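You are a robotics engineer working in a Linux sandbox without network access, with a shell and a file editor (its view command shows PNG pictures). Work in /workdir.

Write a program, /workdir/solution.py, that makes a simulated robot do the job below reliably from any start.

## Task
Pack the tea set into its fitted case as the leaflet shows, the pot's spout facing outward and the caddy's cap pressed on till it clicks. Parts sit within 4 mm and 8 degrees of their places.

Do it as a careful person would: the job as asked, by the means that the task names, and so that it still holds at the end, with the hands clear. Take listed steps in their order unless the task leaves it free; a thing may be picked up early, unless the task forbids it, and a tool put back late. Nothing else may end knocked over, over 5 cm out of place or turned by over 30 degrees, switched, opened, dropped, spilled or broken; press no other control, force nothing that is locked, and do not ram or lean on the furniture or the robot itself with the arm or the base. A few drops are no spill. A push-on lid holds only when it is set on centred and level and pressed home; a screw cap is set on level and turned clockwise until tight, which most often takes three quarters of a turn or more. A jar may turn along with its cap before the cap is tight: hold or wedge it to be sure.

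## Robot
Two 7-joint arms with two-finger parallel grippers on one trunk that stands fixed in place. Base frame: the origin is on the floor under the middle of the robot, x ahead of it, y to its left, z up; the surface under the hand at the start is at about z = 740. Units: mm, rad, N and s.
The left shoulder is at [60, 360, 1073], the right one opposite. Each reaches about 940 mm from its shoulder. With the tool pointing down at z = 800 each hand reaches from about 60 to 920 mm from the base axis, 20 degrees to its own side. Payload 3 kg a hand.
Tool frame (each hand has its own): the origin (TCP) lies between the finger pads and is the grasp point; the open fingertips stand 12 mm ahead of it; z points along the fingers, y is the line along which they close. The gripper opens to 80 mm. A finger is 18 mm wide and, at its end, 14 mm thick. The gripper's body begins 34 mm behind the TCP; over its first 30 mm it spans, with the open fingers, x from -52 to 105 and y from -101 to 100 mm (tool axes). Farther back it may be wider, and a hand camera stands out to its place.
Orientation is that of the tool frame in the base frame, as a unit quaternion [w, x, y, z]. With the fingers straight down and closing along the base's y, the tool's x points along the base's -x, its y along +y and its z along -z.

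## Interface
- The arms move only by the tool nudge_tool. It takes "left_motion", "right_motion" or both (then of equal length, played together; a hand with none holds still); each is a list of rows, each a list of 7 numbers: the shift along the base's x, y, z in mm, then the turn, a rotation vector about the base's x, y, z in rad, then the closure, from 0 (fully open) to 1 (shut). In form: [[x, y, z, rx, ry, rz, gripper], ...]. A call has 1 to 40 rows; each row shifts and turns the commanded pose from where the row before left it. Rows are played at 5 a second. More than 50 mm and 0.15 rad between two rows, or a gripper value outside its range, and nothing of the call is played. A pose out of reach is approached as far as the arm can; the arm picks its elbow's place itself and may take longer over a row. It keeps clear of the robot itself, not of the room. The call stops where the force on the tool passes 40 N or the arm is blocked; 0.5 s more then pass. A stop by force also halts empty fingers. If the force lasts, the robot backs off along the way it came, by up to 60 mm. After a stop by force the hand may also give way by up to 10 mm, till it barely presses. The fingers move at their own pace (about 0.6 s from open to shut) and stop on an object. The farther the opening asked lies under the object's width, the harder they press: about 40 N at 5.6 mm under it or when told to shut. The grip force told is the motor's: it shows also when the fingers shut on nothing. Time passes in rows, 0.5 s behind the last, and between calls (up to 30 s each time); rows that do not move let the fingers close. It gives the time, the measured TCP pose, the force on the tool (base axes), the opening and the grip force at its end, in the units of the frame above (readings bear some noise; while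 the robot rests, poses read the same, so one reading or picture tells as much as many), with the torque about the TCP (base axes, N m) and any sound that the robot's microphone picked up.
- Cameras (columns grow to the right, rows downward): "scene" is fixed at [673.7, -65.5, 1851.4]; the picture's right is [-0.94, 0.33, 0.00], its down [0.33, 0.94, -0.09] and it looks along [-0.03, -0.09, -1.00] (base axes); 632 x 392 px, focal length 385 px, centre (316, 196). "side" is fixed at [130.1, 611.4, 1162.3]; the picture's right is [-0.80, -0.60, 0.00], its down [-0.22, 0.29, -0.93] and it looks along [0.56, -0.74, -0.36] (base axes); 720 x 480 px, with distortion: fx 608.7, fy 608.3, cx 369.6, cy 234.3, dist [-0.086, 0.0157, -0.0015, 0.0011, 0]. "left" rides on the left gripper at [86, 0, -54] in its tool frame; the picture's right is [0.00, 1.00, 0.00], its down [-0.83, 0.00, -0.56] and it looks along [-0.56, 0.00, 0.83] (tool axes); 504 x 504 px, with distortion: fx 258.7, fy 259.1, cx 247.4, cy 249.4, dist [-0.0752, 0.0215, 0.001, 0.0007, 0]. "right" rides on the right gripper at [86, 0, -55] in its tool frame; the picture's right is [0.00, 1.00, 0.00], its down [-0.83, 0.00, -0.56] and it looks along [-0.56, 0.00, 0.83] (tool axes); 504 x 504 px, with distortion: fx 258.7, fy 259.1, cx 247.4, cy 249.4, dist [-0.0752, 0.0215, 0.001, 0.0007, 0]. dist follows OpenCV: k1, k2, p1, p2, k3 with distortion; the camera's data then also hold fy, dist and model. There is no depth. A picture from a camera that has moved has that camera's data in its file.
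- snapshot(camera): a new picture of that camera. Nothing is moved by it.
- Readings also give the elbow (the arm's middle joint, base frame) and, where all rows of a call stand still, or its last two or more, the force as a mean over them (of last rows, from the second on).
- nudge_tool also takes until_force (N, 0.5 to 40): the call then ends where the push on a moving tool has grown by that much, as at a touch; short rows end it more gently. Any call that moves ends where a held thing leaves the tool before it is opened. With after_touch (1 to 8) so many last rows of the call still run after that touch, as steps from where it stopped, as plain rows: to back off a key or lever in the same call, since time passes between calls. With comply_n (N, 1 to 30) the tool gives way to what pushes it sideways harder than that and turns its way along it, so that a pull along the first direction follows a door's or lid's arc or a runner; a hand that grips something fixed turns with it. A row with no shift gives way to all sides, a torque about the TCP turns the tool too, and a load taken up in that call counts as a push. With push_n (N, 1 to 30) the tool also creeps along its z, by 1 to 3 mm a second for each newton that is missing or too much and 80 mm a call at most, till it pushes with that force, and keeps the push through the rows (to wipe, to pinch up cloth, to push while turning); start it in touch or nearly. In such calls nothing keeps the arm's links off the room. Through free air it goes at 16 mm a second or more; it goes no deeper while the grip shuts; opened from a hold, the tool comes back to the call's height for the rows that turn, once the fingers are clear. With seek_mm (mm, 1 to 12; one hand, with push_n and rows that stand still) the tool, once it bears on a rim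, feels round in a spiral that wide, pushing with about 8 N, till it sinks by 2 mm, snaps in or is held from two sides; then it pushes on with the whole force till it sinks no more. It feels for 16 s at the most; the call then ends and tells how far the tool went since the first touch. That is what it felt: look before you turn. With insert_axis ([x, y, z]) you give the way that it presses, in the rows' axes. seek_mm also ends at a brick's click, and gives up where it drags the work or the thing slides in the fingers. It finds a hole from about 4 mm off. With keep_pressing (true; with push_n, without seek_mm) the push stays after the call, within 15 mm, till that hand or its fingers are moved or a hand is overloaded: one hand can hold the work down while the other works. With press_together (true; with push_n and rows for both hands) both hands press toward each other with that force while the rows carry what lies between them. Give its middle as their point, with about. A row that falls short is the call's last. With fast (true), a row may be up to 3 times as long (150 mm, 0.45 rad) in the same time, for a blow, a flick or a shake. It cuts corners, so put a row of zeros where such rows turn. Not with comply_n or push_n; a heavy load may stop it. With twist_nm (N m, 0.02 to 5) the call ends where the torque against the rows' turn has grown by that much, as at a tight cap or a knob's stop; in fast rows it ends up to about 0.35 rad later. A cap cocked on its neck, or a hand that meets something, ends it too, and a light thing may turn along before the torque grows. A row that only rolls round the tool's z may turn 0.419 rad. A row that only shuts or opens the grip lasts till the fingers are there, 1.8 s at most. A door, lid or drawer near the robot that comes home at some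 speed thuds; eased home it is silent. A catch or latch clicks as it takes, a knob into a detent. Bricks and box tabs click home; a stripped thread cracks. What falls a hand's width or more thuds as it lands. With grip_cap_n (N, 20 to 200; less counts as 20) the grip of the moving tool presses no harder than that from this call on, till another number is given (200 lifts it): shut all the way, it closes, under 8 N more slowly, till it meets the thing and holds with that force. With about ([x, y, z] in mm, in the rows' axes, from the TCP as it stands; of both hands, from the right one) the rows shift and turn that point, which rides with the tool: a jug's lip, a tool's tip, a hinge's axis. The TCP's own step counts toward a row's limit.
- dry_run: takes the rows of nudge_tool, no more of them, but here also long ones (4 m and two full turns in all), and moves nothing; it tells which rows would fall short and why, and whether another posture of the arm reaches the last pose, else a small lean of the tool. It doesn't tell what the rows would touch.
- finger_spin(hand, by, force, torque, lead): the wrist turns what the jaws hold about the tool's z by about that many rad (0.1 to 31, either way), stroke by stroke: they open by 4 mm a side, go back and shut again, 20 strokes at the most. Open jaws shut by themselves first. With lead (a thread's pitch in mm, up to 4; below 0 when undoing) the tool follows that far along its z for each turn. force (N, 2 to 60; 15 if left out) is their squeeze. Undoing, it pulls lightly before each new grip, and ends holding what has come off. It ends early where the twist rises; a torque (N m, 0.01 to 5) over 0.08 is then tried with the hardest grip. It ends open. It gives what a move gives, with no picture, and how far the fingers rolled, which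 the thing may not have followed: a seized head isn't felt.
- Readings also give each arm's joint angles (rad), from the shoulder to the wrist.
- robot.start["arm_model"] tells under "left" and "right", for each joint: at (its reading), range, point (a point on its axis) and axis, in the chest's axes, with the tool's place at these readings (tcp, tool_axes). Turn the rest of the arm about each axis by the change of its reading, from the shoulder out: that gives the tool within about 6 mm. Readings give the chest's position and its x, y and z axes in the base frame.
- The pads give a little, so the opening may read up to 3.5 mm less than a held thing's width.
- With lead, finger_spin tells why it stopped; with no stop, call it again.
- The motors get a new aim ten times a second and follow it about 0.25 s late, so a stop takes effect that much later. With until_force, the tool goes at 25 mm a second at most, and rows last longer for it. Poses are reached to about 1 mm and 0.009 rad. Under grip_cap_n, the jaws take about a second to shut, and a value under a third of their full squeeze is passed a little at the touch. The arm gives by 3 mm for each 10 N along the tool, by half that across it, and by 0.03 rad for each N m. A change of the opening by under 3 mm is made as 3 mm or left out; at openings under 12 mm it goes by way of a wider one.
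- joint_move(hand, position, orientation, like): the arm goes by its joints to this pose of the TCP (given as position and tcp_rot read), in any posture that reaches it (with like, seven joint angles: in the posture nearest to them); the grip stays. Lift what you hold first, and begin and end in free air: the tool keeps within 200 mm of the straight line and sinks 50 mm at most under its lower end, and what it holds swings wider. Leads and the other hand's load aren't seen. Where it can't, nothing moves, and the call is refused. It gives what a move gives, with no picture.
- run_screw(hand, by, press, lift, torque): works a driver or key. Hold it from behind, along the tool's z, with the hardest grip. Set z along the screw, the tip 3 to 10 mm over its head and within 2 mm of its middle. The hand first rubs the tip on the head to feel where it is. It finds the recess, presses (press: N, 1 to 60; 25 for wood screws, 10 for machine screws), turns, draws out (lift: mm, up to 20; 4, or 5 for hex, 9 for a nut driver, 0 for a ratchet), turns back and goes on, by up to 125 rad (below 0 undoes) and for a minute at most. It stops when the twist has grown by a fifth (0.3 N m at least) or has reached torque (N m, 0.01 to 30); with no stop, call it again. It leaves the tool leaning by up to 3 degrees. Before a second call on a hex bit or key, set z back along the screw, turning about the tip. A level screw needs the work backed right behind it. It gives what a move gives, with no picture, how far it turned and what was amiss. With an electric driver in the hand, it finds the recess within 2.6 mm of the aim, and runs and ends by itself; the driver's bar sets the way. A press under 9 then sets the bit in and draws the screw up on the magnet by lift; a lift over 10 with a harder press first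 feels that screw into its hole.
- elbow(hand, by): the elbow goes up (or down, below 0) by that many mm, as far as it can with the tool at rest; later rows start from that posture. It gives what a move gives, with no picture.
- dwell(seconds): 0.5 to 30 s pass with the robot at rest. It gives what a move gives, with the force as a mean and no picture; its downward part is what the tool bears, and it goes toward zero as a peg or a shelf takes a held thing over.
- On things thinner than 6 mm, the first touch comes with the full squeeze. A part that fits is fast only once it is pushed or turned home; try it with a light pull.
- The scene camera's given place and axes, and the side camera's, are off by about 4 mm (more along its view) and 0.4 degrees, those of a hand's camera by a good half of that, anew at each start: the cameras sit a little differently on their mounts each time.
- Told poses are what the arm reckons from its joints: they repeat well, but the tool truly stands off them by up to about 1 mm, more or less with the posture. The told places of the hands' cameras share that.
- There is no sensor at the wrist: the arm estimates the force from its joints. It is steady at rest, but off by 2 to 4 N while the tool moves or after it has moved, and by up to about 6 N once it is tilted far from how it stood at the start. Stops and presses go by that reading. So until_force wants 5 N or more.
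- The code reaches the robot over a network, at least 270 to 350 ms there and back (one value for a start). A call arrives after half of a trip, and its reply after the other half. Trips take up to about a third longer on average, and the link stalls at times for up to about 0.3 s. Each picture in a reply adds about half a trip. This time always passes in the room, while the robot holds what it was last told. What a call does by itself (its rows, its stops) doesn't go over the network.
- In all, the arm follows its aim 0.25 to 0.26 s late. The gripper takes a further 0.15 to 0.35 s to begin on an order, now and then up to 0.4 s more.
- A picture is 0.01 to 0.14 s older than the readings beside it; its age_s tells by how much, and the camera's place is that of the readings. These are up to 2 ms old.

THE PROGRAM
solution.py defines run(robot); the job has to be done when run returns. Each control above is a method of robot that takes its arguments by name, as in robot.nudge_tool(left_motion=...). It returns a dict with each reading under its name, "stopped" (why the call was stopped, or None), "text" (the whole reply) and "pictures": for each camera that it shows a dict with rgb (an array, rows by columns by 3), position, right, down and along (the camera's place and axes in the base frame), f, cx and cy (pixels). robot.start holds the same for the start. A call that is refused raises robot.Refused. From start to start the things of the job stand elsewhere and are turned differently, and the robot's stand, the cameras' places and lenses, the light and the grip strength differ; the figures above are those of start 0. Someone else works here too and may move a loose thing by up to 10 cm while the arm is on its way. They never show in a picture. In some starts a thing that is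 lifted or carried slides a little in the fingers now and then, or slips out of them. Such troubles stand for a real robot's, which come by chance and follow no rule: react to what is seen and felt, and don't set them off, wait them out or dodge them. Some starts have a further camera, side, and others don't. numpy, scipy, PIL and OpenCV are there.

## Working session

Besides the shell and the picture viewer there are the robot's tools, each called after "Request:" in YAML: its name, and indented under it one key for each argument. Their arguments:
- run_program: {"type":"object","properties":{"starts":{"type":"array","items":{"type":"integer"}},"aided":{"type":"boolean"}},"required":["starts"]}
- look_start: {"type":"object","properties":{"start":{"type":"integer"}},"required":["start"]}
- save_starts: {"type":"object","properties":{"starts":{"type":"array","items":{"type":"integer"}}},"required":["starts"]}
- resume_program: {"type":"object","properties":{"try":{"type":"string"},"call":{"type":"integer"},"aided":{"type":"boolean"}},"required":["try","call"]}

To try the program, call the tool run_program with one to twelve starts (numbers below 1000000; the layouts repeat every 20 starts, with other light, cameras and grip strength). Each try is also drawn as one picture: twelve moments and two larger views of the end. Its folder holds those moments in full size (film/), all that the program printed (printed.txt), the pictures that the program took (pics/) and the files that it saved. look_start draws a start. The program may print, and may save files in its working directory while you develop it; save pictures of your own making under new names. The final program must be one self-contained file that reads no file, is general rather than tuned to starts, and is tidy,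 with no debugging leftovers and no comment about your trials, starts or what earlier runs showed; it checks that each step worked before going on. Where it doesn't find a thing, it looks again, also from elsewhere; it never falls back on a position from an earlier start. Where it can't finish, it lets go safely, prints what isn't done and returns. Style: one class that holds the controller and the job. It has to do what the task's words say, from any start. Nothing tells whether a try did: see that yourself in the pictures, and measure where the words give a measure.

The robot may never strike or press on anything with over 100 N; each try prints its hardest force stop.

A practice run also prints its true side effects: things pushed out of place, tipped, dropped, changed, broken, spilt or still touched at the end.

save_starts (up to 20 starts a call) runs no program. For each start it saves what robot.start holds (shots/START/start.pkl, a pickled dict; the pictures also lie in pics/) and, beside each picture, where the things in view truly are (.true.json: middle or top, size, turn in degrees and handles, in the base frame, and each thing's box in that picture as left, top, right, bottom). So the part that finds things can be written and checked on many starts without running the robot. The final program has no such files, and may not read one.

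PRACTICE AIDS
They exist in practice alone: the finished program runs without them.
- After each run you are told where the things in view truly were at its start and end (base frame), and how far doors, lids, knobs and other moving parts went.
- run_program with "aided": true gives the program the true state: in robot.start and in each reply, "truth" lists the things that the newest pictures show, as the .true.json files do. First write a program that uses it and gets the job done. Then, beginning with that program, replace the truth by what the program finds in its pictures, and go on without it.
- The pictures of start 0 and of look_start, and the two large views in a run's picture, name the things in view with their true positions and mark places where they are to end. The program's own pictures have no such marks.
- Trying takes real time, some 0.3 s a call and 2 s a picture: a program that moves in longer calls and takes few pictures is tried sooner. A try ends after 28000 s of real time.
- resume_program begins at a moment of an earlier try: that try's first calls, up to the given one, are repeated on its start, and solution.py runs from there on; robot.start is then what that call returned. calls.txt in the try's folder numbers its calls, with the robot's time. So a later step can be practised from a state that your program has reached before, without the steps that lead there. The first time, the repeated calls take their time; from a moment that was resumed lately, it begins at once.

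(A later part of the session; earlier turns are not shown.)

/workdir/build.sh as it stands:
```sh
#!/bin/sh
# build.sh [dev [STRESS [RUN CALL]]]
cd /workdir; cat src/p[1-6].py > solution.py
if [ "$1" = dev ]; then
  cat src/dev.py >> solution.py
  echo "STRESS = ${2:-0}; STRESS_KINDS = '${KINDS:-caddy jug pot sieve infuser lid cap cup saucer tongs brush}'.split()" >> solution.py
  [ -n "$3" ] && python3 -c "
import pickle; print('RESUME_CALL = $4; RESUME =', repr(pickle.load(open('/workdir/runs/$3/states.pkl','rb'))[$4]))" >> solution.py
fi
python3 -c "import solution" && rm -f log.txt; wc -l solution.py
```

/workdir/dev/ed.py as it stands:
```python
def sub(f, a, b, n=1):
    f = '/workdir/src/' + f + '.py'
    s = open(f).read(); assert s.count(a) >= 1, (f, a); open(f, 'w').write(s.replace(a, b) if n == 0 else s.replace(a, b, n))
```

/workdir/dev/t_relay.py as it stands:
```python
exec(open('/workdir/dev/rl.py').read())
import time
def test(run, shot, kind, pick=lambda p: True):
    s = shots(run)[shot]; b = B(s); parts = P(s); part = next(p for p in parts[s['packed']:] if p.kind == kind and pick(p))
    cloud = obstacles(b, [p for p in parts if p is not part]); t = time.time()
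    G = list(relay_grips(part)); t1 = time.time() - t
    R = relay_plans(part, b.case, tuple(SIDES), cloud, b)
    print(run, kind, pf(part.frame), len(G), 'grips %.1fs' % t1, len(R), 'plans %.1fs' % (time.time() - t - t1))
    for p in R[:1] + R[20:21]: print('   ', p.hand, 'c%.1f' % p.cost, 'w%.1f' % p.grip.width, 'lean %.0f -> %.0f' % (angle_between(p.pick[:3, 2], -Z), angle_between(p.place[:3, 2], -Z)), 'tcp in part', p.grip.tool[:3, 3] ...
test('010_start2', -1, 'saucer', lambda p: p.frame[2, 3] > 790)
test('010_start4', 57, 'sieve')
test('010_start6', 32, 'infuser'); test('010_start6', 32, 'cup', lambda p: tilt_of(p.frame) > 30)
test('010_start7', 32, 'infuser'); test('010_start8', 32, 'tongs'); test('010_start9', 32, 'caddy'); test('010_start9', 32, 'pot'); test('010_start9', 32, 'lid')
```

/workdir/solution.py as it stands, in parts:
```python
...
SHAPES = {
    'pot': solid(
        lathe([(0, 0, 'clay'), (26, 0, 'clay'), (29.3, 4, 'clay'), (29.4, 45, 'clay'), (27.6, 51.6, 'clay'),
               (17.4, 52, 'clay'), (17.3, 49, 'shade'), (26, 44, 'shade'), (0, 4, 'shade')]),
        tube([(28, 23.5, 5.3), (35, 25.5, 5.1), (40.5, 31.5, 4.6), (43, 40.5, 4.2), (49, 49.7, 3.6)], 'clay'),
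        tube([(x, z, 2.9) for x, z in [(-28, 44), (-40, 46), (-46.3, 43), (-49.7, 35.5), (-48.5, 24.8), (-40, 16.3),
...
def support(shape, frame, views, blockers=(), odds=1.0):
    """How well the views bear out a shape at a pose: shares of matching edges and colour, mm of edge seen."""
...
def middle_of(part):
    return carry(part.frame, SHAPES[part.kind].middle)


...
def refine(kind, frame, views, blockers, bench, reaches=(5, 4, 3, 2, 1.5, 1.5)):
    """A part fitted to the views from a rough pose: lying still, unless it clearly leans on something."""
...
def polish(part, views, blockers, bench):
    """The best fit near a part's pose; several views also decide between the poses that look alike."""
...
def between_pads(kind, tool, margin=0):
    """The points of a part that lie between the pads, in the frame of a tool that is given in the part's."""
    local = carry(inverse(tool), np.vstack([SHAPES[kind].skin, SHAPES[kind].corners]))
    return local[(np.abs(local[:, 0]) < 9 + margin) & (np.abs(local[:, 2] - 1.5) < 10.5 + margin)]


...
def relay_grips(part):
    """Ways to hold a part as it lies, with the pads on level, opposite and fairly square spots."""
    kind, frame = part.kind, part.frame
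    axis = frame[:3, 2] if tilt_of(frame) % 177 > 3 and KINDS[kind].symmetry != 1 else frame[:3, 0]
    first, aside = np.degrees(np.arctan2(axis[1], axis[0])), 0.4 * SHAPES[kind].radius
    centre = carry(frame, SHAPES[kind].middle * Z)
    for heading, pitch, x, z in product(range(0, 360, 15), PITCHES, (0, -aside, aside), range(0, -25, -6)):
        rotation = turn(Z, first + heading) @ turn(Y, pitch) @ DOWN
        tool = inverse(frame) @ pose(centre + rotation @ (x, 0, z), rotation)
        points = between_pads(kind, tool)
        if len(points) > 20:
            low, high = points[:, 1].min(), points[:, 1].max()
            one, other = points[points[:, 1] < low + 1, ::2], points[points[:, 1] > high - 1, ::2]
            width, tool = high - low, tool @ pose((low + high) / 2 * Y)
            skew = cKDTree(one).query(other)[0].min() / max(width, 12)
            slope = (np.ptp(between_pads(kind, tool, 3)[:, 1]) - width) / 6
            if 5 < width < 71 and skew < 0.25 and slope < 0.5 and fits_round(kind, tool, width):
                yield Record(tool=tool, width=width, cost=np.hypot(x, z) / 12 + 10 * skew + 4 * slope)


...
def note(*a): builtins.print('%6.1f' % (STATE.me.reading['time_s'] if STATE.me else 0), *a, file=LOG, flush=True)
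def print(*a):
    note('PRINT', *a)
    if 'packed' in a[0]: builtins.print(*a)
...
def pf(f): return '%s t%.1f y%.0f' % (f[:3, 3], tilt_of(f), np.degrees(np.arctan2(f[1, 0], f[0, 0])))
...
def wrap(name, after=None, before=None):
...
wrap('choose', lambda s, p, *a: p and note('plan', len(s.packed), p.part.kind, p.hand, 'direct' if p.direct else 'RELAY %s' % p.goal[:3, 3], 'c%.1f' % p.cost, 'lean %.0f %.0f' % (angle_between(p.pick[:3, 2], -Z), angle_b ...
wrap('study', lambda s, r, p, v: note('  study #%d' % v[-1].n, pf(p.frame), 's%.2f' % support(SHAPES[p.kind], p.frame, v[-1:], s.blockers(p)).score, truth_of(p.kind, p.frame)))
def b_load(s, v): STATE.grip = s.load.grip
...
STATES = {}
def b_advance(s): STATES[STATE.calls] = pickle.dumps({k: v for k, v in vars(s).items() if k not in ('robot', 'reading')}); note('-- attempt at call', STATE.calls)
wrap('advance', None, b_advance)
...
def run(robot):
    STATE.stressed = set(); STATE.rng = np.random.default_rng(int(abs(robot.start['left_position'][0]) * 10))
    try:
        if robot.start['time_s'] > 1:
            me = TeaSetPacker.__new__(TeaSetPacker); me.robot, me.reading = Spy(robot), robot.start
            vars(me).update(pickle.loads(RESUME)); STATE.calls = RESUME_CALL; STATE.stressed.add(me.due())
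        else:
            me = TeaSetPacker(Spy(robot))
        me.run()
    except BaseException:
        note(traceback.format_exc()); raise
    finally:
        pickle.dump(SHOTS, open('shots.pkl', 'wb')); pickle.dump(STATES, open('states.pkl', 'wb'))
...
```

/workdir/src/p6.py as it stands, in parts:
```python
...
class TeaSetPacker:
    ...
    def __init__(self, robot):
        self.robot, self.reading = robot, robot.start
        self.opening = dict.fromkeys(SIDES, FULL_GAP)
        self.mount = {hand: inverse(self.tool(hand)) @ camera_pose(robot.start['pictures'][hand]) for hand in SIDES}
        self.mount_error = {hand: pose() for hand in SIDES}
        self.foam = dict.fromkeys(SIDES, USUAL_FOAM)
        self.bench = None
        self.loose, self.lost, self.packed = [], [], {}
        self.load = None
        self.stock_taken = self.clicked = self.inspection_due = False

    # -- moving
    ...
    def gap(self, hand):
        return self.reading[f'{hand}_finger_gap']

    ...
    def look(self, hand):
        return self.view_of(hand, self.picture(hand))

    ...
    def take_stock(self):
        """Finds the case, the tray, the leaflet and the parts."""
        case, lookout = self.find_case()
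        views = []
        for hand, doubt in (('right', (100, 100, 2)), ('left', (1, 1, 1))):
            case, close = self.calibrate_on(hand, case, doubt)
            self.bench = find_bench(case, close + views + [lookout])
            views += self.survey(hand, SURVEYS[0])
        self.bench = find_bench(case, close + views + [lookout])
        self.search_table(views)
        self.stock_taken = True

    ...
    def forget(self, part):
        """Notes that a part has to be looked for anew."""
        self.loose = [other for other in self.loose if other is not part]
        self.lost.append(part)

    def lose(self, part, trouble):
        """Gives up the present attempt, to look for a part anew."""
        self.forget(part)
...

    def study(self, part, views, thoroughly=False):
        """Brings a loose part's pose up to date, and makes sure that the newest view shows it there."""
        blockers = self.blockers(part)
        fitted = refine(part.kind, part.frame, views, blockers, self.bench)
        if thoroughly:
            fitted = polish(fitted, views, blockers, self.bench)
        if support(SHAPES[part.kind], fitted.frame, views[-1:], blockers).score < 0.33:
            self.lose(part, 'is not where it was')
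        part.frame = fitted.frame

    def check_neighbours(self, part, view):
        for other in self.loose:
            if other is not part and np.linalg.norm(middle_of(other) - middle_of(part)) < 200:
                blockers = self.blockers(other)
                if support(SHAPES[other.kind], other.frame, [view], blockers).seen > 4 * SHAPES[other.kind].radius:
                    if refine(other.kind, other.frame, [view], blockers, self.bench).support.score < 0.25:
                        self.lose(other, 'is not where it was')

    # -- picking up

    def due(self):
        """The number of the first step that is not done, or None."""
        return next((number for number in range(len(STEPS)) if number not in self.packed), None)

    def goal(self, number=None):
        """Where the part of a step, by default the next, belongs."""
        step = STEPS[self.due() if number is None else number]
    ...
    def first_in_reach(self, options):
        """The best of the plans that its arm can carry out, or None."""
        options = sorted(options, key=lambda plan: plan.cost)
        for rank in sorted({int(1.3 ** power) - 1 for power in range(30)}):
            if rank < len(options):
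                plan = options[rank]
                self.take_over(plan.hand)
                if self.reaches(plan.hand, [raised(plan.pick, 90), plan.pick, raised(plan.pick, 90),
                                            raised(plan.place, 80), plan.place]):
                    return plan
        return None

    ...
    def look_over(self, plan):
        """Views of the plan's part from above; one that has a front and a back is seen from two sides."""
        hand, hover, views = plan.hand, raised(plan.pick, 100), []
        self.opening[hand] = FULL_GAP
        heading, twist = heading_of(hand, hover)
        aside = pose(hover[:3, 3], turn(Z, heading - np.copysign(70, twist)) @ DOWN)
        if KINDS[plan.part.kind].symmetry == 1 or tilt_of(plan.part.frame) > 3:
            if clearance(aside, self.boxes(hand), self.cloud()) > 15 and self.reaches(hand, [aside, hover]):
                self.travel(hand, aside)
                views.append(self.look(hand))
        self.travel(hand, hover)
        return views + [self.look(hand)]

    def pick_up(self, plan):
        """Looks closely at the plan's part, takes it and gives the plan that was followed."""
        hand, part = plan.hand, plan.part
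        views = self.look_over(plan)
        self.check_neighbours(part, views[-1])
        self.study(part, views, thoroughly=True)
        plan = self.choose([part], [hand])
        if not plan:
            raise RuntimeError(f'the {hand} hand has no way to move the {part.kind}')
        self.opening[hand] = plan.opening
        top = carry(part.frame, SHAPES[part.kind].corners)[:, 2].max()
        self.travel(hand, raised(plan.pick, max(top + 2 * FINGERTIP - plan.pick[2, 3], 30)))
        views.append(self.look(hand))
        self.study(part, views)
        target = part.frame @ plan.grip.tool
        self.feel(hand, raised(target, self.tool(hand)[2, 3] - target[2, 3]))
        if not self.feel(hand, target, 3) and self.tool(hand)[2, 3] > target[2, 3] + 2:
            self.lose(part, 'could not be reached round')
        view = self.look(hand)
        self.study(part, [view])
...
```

View /workdir/view/a.jpg

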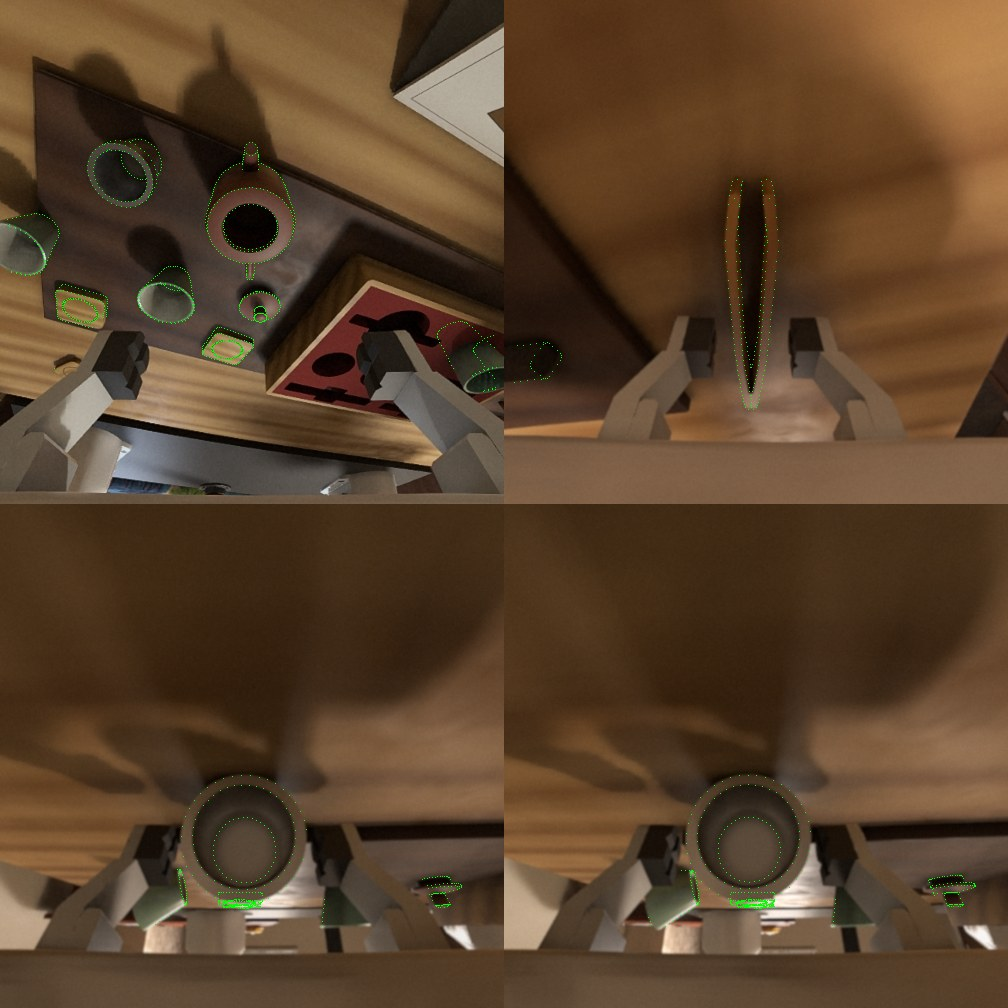

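```bash
cd /workdir && python3 - <<'EOF'
exec(open('dev/ed.py').read())
sub('p6', "(('right', (100, 100, 2)), ('left', (1, 1, 1)))", "(('right', (100, 100, 1)), ('left', (1, 1, 0.7)))")
sub('p6', """        self.load = None
        self.stock_taken""", """        self.load = None
        self.doubts, self.misses = [], []
        self.stock_taken""")
sub('p6', """        self.lost.append(part)

    def lose""", """        self.lost.append(part)
        self.doubts.append(middle_of(part))

    def lose""")
s=open('src/p6.py').read()
a=s.index("    def study(self"); b=s.index("    # -- picking up")
s=s[:a]+'''    def doubt(self, part):
        """Gives up on a part that a view does not show, unless a search has already borne out its place."""
        if all(np.linalg.norm(place - middle_of(part)) > 4 for place in self.doubts):
            self.lose(part, 'is not where it was')

    def study(self, part, views, thoroughly=False):
        """Tells whether the newest view shows a loose part, and if so brings its pose up to date."""
        blockers = self.blockers(part)
        fitted = refine(part.kind, part.frame, views, blockers, self.bench)
        if thoroughly:
            fitted = polish(fitted, views, blockers, self.bench)
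        seen = support(SHAPES[part.kind], fitted.frame, views[-1:], blockers)
        if seen.score + seen.edges > 0.72:
            part.frame = fitted.frame
        return part.frame is fitted.frame

    def check_neighbours(self, part, view):
        for other in self.loose:
            if other is not part and np.linalg.norm(middle_of(other) - middle_of(part)) < 200:
                blockers = self.blockers(other)
                if support(SHAPES[other.kind], other.frame, [view], blockers).seen > 4 * SHAPES[other.kind].radius:
                    seen = refine(other.kind, other.frame, [view], blockers, self.bench).support
                    if seen.score + seen.edges < 0.55:
                        self.doubt(other)

'''+s[b:]
open('src/p6.py','w').write(s)
sub('p6', """        self.study(part, views, thoroughly=True)
        plan = self.choose""", """        if not self.study(part, views, thoroughly=True):
            self.doubt(part)
        plan = self.choose""")
sub('p6', """        self.opening[hand] = plan.opening
        top =""", """        self.opening[hand] = plan.opening
        self.misses.append(plan.pick)
        top =""")
sub('p6', """        views.append(self.look(hand))
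        self.study(part, views)
""", """        if not self.study(part, views + [self.look(hand)]):
            self.doubt(part)
""")
sub('p6', """        self.loose = [other for other in self.loose if other is not part]
        self.load = Record(""", """        self.loose, self.misses = [other for other in self.loose if other is not part], []
        self.load = Record(""")
sub('p6', """        \"\"\"The best of the plans that its arm can carry out, or None.\"\"\"
        options = sorted(options, key=lambda plan: plan.cost)
""", """        \"\"\"The best of the plans that its arm can carry out, or None; picks like those that failed rank lower.\"\"\"
        def cost(plan):
            return plan.cost + 1.5 * sum(np.sum(plan.pick[:3, :3] * miss[:3, :3]) > 2.96 for miss in self.misses)

        options = sorted(options, key=cost)
""")
sub('dev', "wrap('study', lambda s, r, p, v: note('  study #%d' % v[-1].n, pf(p.frame), 's%.2f' % support(SHAPES[p.kind], p.frame, v[-1:], s.blockers(p)).score,", "wrap('set_fingers', lambda s, r, h, o: o == 0 and note('  gap', s.gap(h)))\nwrap('study', lambda s, r, p, v: note('  study #%d' % v[-1].n, r, pf(p.frame), 's%(score).2f e%(edges).2f' % vars(support(SHAPES[p.kind], p.frame, v[-1:], s.blockers(p))),")
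sub('dev', "def b_advance(s): STATES", "class Enough(Exception): pass\ndef b_advance(s):\n    if len(STATES) >= STOP: raise Enough\n    STATES")
sub('dev', "    except BaseException:", "    except Enough:\n        pass\n    except BaseException:")
sub('dev', "vars(me).update(pickle.loads(RESUME))", "vars(me).update(dict(doubts=[], misses=[]), **pickle.loads(RESUME))")
EOF
sed -i 's/echo "STRESS = /echo "STOP = ${STOP:-999}; STRESS = /' build.sh; grep "attempt at" runs/013_start6/log.txt | sed -n 4,7p;  grep "attempt at" runs/013_start9/log.txt | sed -n 6,9p; sed -n 264,272p runs/013_start9/calls.txt
./build.sh >/dev/null; cat src/p[1-6].py > solution.py; cat >> solution.py <<'EOF'

def run(robot):
    import pickle
    out = []
    for k, c in enumerate([1, 1, 1]):
        r = robot.nudge_tool(left_motion=[[0]*6 + [c]] * (1 if k == 0 else 2), grip_cap_n=40)
        print(r['left_finger_gap'], r['left_gripper_force'], r['left_position'], r['left_wrist_force'])
    robot.snapshot(camera='left')
EOF
```

```text
 298.8 -- attempt at call 159
 351.0 -- attempt at call 186
 399.3 -- attempt at call 204
 463.1 -- attempt at call 232
 410.1 -- attempt at call 216
 465.6 -- attempt at call 248
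 516.5 -- attempt at call 276
 600.1 -- attempt at call 329
264 496.3 s snapshot
265 498.6 s nudge_tool
266 498.9 s snapshot
267 500.7 s nudge_tool
268 503.3 s nudge_tool
269 505.1 s nudge_tool
270 507.4 s nudge_tool
271 509.3 s nudge_tool
272 511.0 s nudge_tool
```

Request:
resume_program:
  try: "013_start6"
  call: 201
  aided: true

```text
start 6: the program ran to its end; ended at 400 s after 4 calls; force stops 0; side effects: ts infuser is still touched; picture: runs/014_start6/film.png
truly, at the start (base frame, mm): small clay pot middle [680.0, 178.0, 775.0], turned -25.0 degrees; steel infuser middle [743.0, 282.0, 759.0], turned -123.0 degrees; clay pot lid middle [578.0, 100.0, 761.0], turned -90.0 degrees; pale green serving jug middle [665.0, -305.0, 778.0], turned -90.0 degrees; bamboo sieve middle [606.0, -509.0, 760.0], turned -95.0 degrees; blue tea caddy middle [682.0, -510.0, 779.0], turned -161.0 degrees; pale green tasting cup middle [575.0, 190.0, 767.0], turned -90.0 degrees; pale green tasting cup middle [598.0, 355.0, 759.0], turned 169.0 degrees; pale green tasting cup middle [580.0, -305.0, 767.0], turned -90.0 degrees; pale green tasting cup middle [585.0, -390.0, 767.0], turned -90.0 degrees; square bamboo saucer middle [495.0, 105.0, 753.0], turned -96.0 degrees; square bamboo saucer middle [334.0, 291.0, 744.0], turned 57.0 degrees; square bamboo saucer middle [501.0, 290.0, 753.0], turned -6.0 degrees; square bamboo saucer middle [495.0, -305.0, 753.0], turned -84.0 degrees; bamboo tongs middle [515.0, -431.0, 756.0], turned -90.0 degrees; bamboo pot brush middle [472.0, -430.0, 756.0], turned -90.0 degrees
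truly, at the end (base frame, mm): small clay pot middle [625.0, -26.0, 785.0], turned -90.0 degrees; steel infuser middle [748.0, 282.0, 759.0], turned -121.0 degrees; clay pot lid middle [578.0, 100.0, 761.0], turned -90.0 degrees; pale green serving jug middle [625.0, -127.0, 788.0], turned -89.0 degrees; bamboo sieve middle [625.0, -127.0, 815.0], turned -97.0 degrees; blue tea caddy middle [624.0, -201.0, 789.0], turned -161.0 degrees; pale green tasting cup middle [575.0, 190.0, 767.0], turned -90.0 degrees; pale green tasting cup middle [598.0, 355.0, 759.0], turned 169.0 degrees; pale green tasting cup middle [580.0, -305.0, 767.0], turned -90.0 degrees; pale green tasting cup middle [585.0, -390.0, 767.0], turned -90.0 degrees; square bamboo saucer middle [495.0, 105.0, 753.0], turned -96.0 degrees; square bamboo saucer middle [334.0, 291.0, 744.0], turned 57.0 degrees; square bamboo saucer middle [501.0, 290.0, 753.0], turned -6.0 degrees; square bamboo saucer middle [495.0, -305.0, 753.0], turned -84.0 degrees; bamboo tongs middle [515.0, -430.0, 756.0], turned -90.0 degrees; bamboo pot brush middle [472.0, -430.0, 756.0], turned -90.0 degrees
32.1 35.3 [745.2, 282.2, 766.4] [2.0, -0.6, 0.6]
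32.1 35.4 [745.3, 282.2, 766.5] [2.1, -0.5, 0.5]
32.1 36.3 [745.3, 282.2, 766.5] [2.0, -0.7, 0.6]
```

```bash
cd /workdir && python3 - <<'EOF'
exec(open('dev/ed.py').read())
sub('p5', """        points = between_pads(kind, tool)
        if len(points) > 20:
""", """        inner, points, outer = (between_pads(kind, tool, margin) for margin in (-3, 0, 3))
        if len(inner) > 10:
""")
sub('p5', "slope = (np.ptp(between_pads(kind, tool, 3)[:, 1]) - width) / 6", "slope = (np.ptp(outer[:, 1]) - np.ptp(inner[:, 1])) / 12")
EOF
python3 dev/t_relay.py 2>&1 | head -15 | cut -c1-170
cat src/p[1-6].py > solution.py; cat >> solution.py <<'EOF'

def run(robot):
    def show(tag, r):
        s = robot.snapshot(camera='right')
        T = {t['name'].split()[-1]: (t['centre'], t['tilt'], t['yaw']) for t in s['truth']}
        print(tag, 'snap' if 'snap' in r['text'] else '', r['right_position'][2], r['right_wrist_force'][2], T.get('sieve'), T.get('jug'))
    def rows(*dz): return [[0, 0, d, 0, 0, 0, 1] for d in dz]
    r = robot.nudge_tool(right_motion=rows(2, 0)); show('start', r)
    for d in (9, 9, 9, 10, 10):
        r = robot.nudge_tool(right_motion=rows(-(d + 2) / 2, -(d + 2) / 2, 0, d + 2, 0)); show(d, r)
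    r = robot.nudge_tool(right_motion=rows(-3, -3, -3, 0)); show('hold 7', r)
    r = robot.dwell(seconds=10); show('held', r)
    for k in range(9):
        r = robot.nudge_tool(right_motion=rows(-1, 0)); show('step', r)
        if 'snap' in r['text']: break
    r = robot.nudge_tool(right_motion=rows(5, 5, 0)); show('off', r)
EOF
```

```text
010_start2 saucer [517.8  34.6 797.3] t36.8 y55 276 grips 0.9s 823 plans 3.5s
    left c6.3 w65.3 lean 38 -> 1 tcp in part [-0.2  0.2 16. ] y [0.7 0.7 0. ] goal [362.7  53.6 741.4] t0.0 y3
    right c6.4 w65.3 lean 30 -> 7 tcp in part [ 1.  -1.1 16. ] y [0.7 0.7 0. ] goal [362.7 -18.4 741.4] t0.0 y93
010_start4 sieve [ 634.9 -474.5  749.4] t0.0 y-2 2784 grips 2.5s 864 plans 6.5s
    right c1.7 w54.0 lean 0 -> 0 tcp in part [ 0.   0.  22.5] y [-0.7  0.7  0. ] goal [ 628.2 -477.7  749.5] t0.0 y0
    right c2.0 w53.9 lean 0 -> 0 tcp in part [ 0.   0.  22.5] y [-0.9  0.5  0. ] goal [ 628.2 -477.7  749.5] t0.0 y30
010_start6 infuser [725.1 282.4 758.1] t82.0 y90 1598 grips 1.8s 610 plans 5.3s
    left c10.9 w41.0 lean 20 -> 62 tcp in part [ 0.   5.3 34.7] y [-1.  0.  0.] goal [399.9 170.3 741.6] t0.0 y135
    left c11.4 w41.0 lean 20 -> 62 tcp in part [ 0.   5.3 34.7] y [-1.  0.  0.] goal [363.9 170.3 741.6] t0.0 y-180
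010_start6 cup [598.  337.2 755.4] t74.0 y178 1316 grips 1.7s 676 plans 4.9s
    left c7.2 w50.0 lean 20 -> 54 tcp in part [ 0.  -2.4 31.5] y [-1. -0. -0.] goal [399.9 206.3 741.6] t0.0 y180
    left c7.5 w50.0 lean 30 -> 44 tcp in part [-0.   3.6 39.5] y [-1. -0. -0.] goal [399.9 170.3 741.6] t0.0 y180
010_start7 infuser [680.5 386.  754.7] t82.0 y178 1600 grips 2.0s 537 plans 5.7s
    left c8.0 w41.0 lean 30 -> 52 tcp in part [-0.   2.5 35.4] y [-1. -0.  0.] goal [362.8 220.2 738.7] t0.0 y180
    left c8.4 w41.0 lean 30 -> 52 tcp in part [-0.   4.7 22.8] y [-1. -0.  0.] goal [398.8 184.2 738.7] t0.0 y135
```

Request:
resume_program:
  try: "013_start9"
  call: 268
  aided: true

```text
start 9: the program ran to its end; ended at 542 s after 30 calls; force stops 0; side effects: ts cap is still touched; picture: runs/015_start9/film.png
truly, at the start (base frame, mm): small clay pot middle [769.0, 127.0, 775.0], turned 179.0 degrees; steel infuser middle [805.0, 219.0, 768.0], turned -18.0 degrees; clay pot lid middle [678.0, 50.0, 761.0], turned -90.0 degrees; pale green serving jug middle [765.0, -355.0, 778.0], turned -90.0 degrees; bamboo sieve middle [706.0, -529.0, 760.0], turned -91.0 degrees; blue tea caddy middle [790.0, -587.0, 775.0], turned -30.0 degrees; pale green tasting cup middle [675.0, 140.0, 767.0], turned -90.0 degrees; pale green tasting cup middle [731.0, 226.0, 767.0], turned -173.0 degrees; pale green tasting cup middle [680.0, -355.0, 767.0], turned -90.0 degrees; pale green tasting cup middle [685.0, -440.0, 767.0], turned -90.0 degrees; square bamboo saucer middle [595.0, 55.0, 753.0], turned -96.0 degrees; square bamboo saucer middle [590.0, 140.0, 753.0], turned -92.0 degrees; square bamboo saucer middle [573.0, 265.0, 753.0], turned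 -38.0 degrees; square bamboo saucer middle [595.0, -355.0, 753.0], turned -84.0 degrees; bamboo tongs middle [490.0, -560.0, 747.0], turned 148.0 degrees; bamboo pot brush middle [572.0, -480.0, 756.0], turned -90.0 degrees
truly, at the end (base frame, mm): small clay pot middle [727.0, -75.0, 785.0], turned -90.0 degrees; steel infuser middle [727.0, -74.0, 800.0], turned -15.0 degrees; clay pot lid middle [727.0, -73.0, 824.0], turned -90.0 degrees; pale green serving jug middle [725.0, -177.0, 788.0], turned -91.0 degrees; bamboo sieve middle [725.0, -176.0, 815.0], turned -100.0 degrees; blue tea caddy middle [726.0, -250.0, 789.0], turned -12.0 degrees; pale green tasting cup middle [675.0, 140.0, 767.0], turned -90.0 degrees; pale green tasting cup middle [731.0, 226.0, 767.0], turned -173.0 degrees; pale green tasting cup middle [680.0, -355.0, 767.0], turned -90.0 degrees; pale green tasting cup middle [685.0, -440.0, 767.0], turned -90.0 degrees; square bamboo saucer middle [595.0, 55.0, 753.0], turned -96.0 degrees; square bamboo saucer middle [590.0, 140.0, 753.0], turned -92.0 degrees; square bamboo saucer middle [573.0, 265.0, 753.0], turned -38.0 degrees; square bamboo saucer middle [595.0, -355.0, 753.0], turned -84.0 degrees; bamboo tongs middle [490.0, -560.0, 747.0], turned 148.0 degrees; bamboo pot brush middle [572.0, -480.0, 756.0], turned -90.0 degrees
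start  824.0 0.6 ([725.0, -176.0, 815.0], 0, -100.0) ([725.0, -177.0, 788.0], 0, -91.0)
9  823.6 0.4 ([725.0, -176.0, 815.0], 0, -100.0) ([725.0, -177.0, 788.0], 0, -91.0)
9  823.6 -0.5 ([725.0, -176.0, 815.0], 0, -100.0) ([725.0, -177.0, 788.0], 0, -91.0)
9  823.5 -0.4 ([725.0, -176.0, 815.0], 0, -100.0) ([725.0, -177.0, 788.0], 0, -91.0)
10  823.5 -0.5 ([725.0, -176.0, 815.0], 0, -100.0) ([725.0, -177.0, 788.0], 0, -91.0)
10  823.8 -0.2 ([725.0, -176.0, 815.0], 0, -100.0) ([725.0, -177.0, 788.0], 0, -91.0)
hold 7  820.9 10.9 ([725.0, -176.0, 815.0], 0, -100.0) ([725.0, -177.0, 788.0], 0, -91.0)
held  820.8 10.8 ([725.0, -176.0, 815.0], 0, -100.0) ([725.0, -177.0, 788.0], 0, -91.0)
step  820.8 13.0 ([725.0, -176.0, 815.0], 0, -100.0) ([725.0, -177.0, 788.0], 0, -91.0)
step  820.7 14.8 ([725.0, -176.0, 815.0], 0, -100.0) ([725.0, -177.0, 788.0], 0, -91.0)
step  820.7 16.4 ([725.0, -176.0, 815.0], 0, -100.0) ([725.0, -177.0, 788.0], 0, -91.0)
step  820.6 18.8 ([725.0, -176.0, 815.0], 0, -100.0) ([725.0, -177.0, 788.0], 0, -91.0)
step  820.5 20.2 ([725.0, -176.0, 815.0], 0, -100.0) ([725.0, -177.0, 788.0], 0, -91.0)
step snap 819.5 21.1 ([725.0, -176.0, 815.0], 0, -100.0) ([725.0, -177.0, 788.0], 0, -91.0)
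off  819.6 3.0 ([725.0, -176.0, 815.0], 0, -100.0) ([725.0, -177.0, 788.0], 0, -91.0)
```

```bash
cd /workdir && cat build.sh && wc -l src/* && ls dev runs
```

```text
#!/bin/sh
# build.sh [dev [STRESS [RUN CALL]]]
cd /workdir; cat src/p[1-6].py > solution.py
if [ "$1" = dev ]; then
  cat src/dev.py >> solution.py
  echo "STOP = ${STOP:-999}; STRESS = ${2:-0}; STRESS_KINDS = '${KINDS:-caddy jug pot sieve infuser lid cap cup saucer tongs brush}'.split()" >> solution.py
  [ -n "$3" ] && python3 -c "
import pickle; print('RESUME_CALL = $4; RESUME =', repr(pickle.load(open('/workdir/runs/$3/states.pkl','rb'))[$4]))" >> solution.py
fi
python3 -c "import solution" && rm -f log.txt; wc -l solution.py
   95 src/dev.py
  173 src/p1.py
  146 src/p2.py
  200 src/p3.py
  339 src/p4.py
  259 src/p5.py
  638 src/p6.py
 1850 total
dev:
SRC.py
base.py
cache24.pkl
cache25.pkl
cache26.pkl
cache27.pkl
cache28.pkl
cache29.pkl
cache30.pkl
cache34.pkl
cal.py
cal1.pkl
cal1.py
cal2.py
cal3.py
cam.py
col.pkl
core.py
data.py
ed.py
exp4.py
found.py
found26.pkl
found29.pkl
hops.py
m.py
m2.py
o1
o2
pot.py
pot2.py
pot3.py
potviews.pkl
r4.sh
reg.py
rl.py
sum.sh
t1.py
t10.py
t2.py
t3.py
t4.py
t5.py
t6.py
t7.py
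t8.py
t9.py
t_relay.py

runs:
002_start11
003_start11
004_start11
005_start11
006_start24
006_start25
006_start26
006_start27
006_start28
006_start29
006_start30
006_start34
007_start0
008_start11
008_start3
009_start3
010_start0
010_start1
010_start2
010_start3
010_start4
010_start5
010_start6
010_start7
010_start8
010_start9
011_start3
012_start3
013_start3
013_start5
013_start6
013_start9
014_start6
015_start9
```

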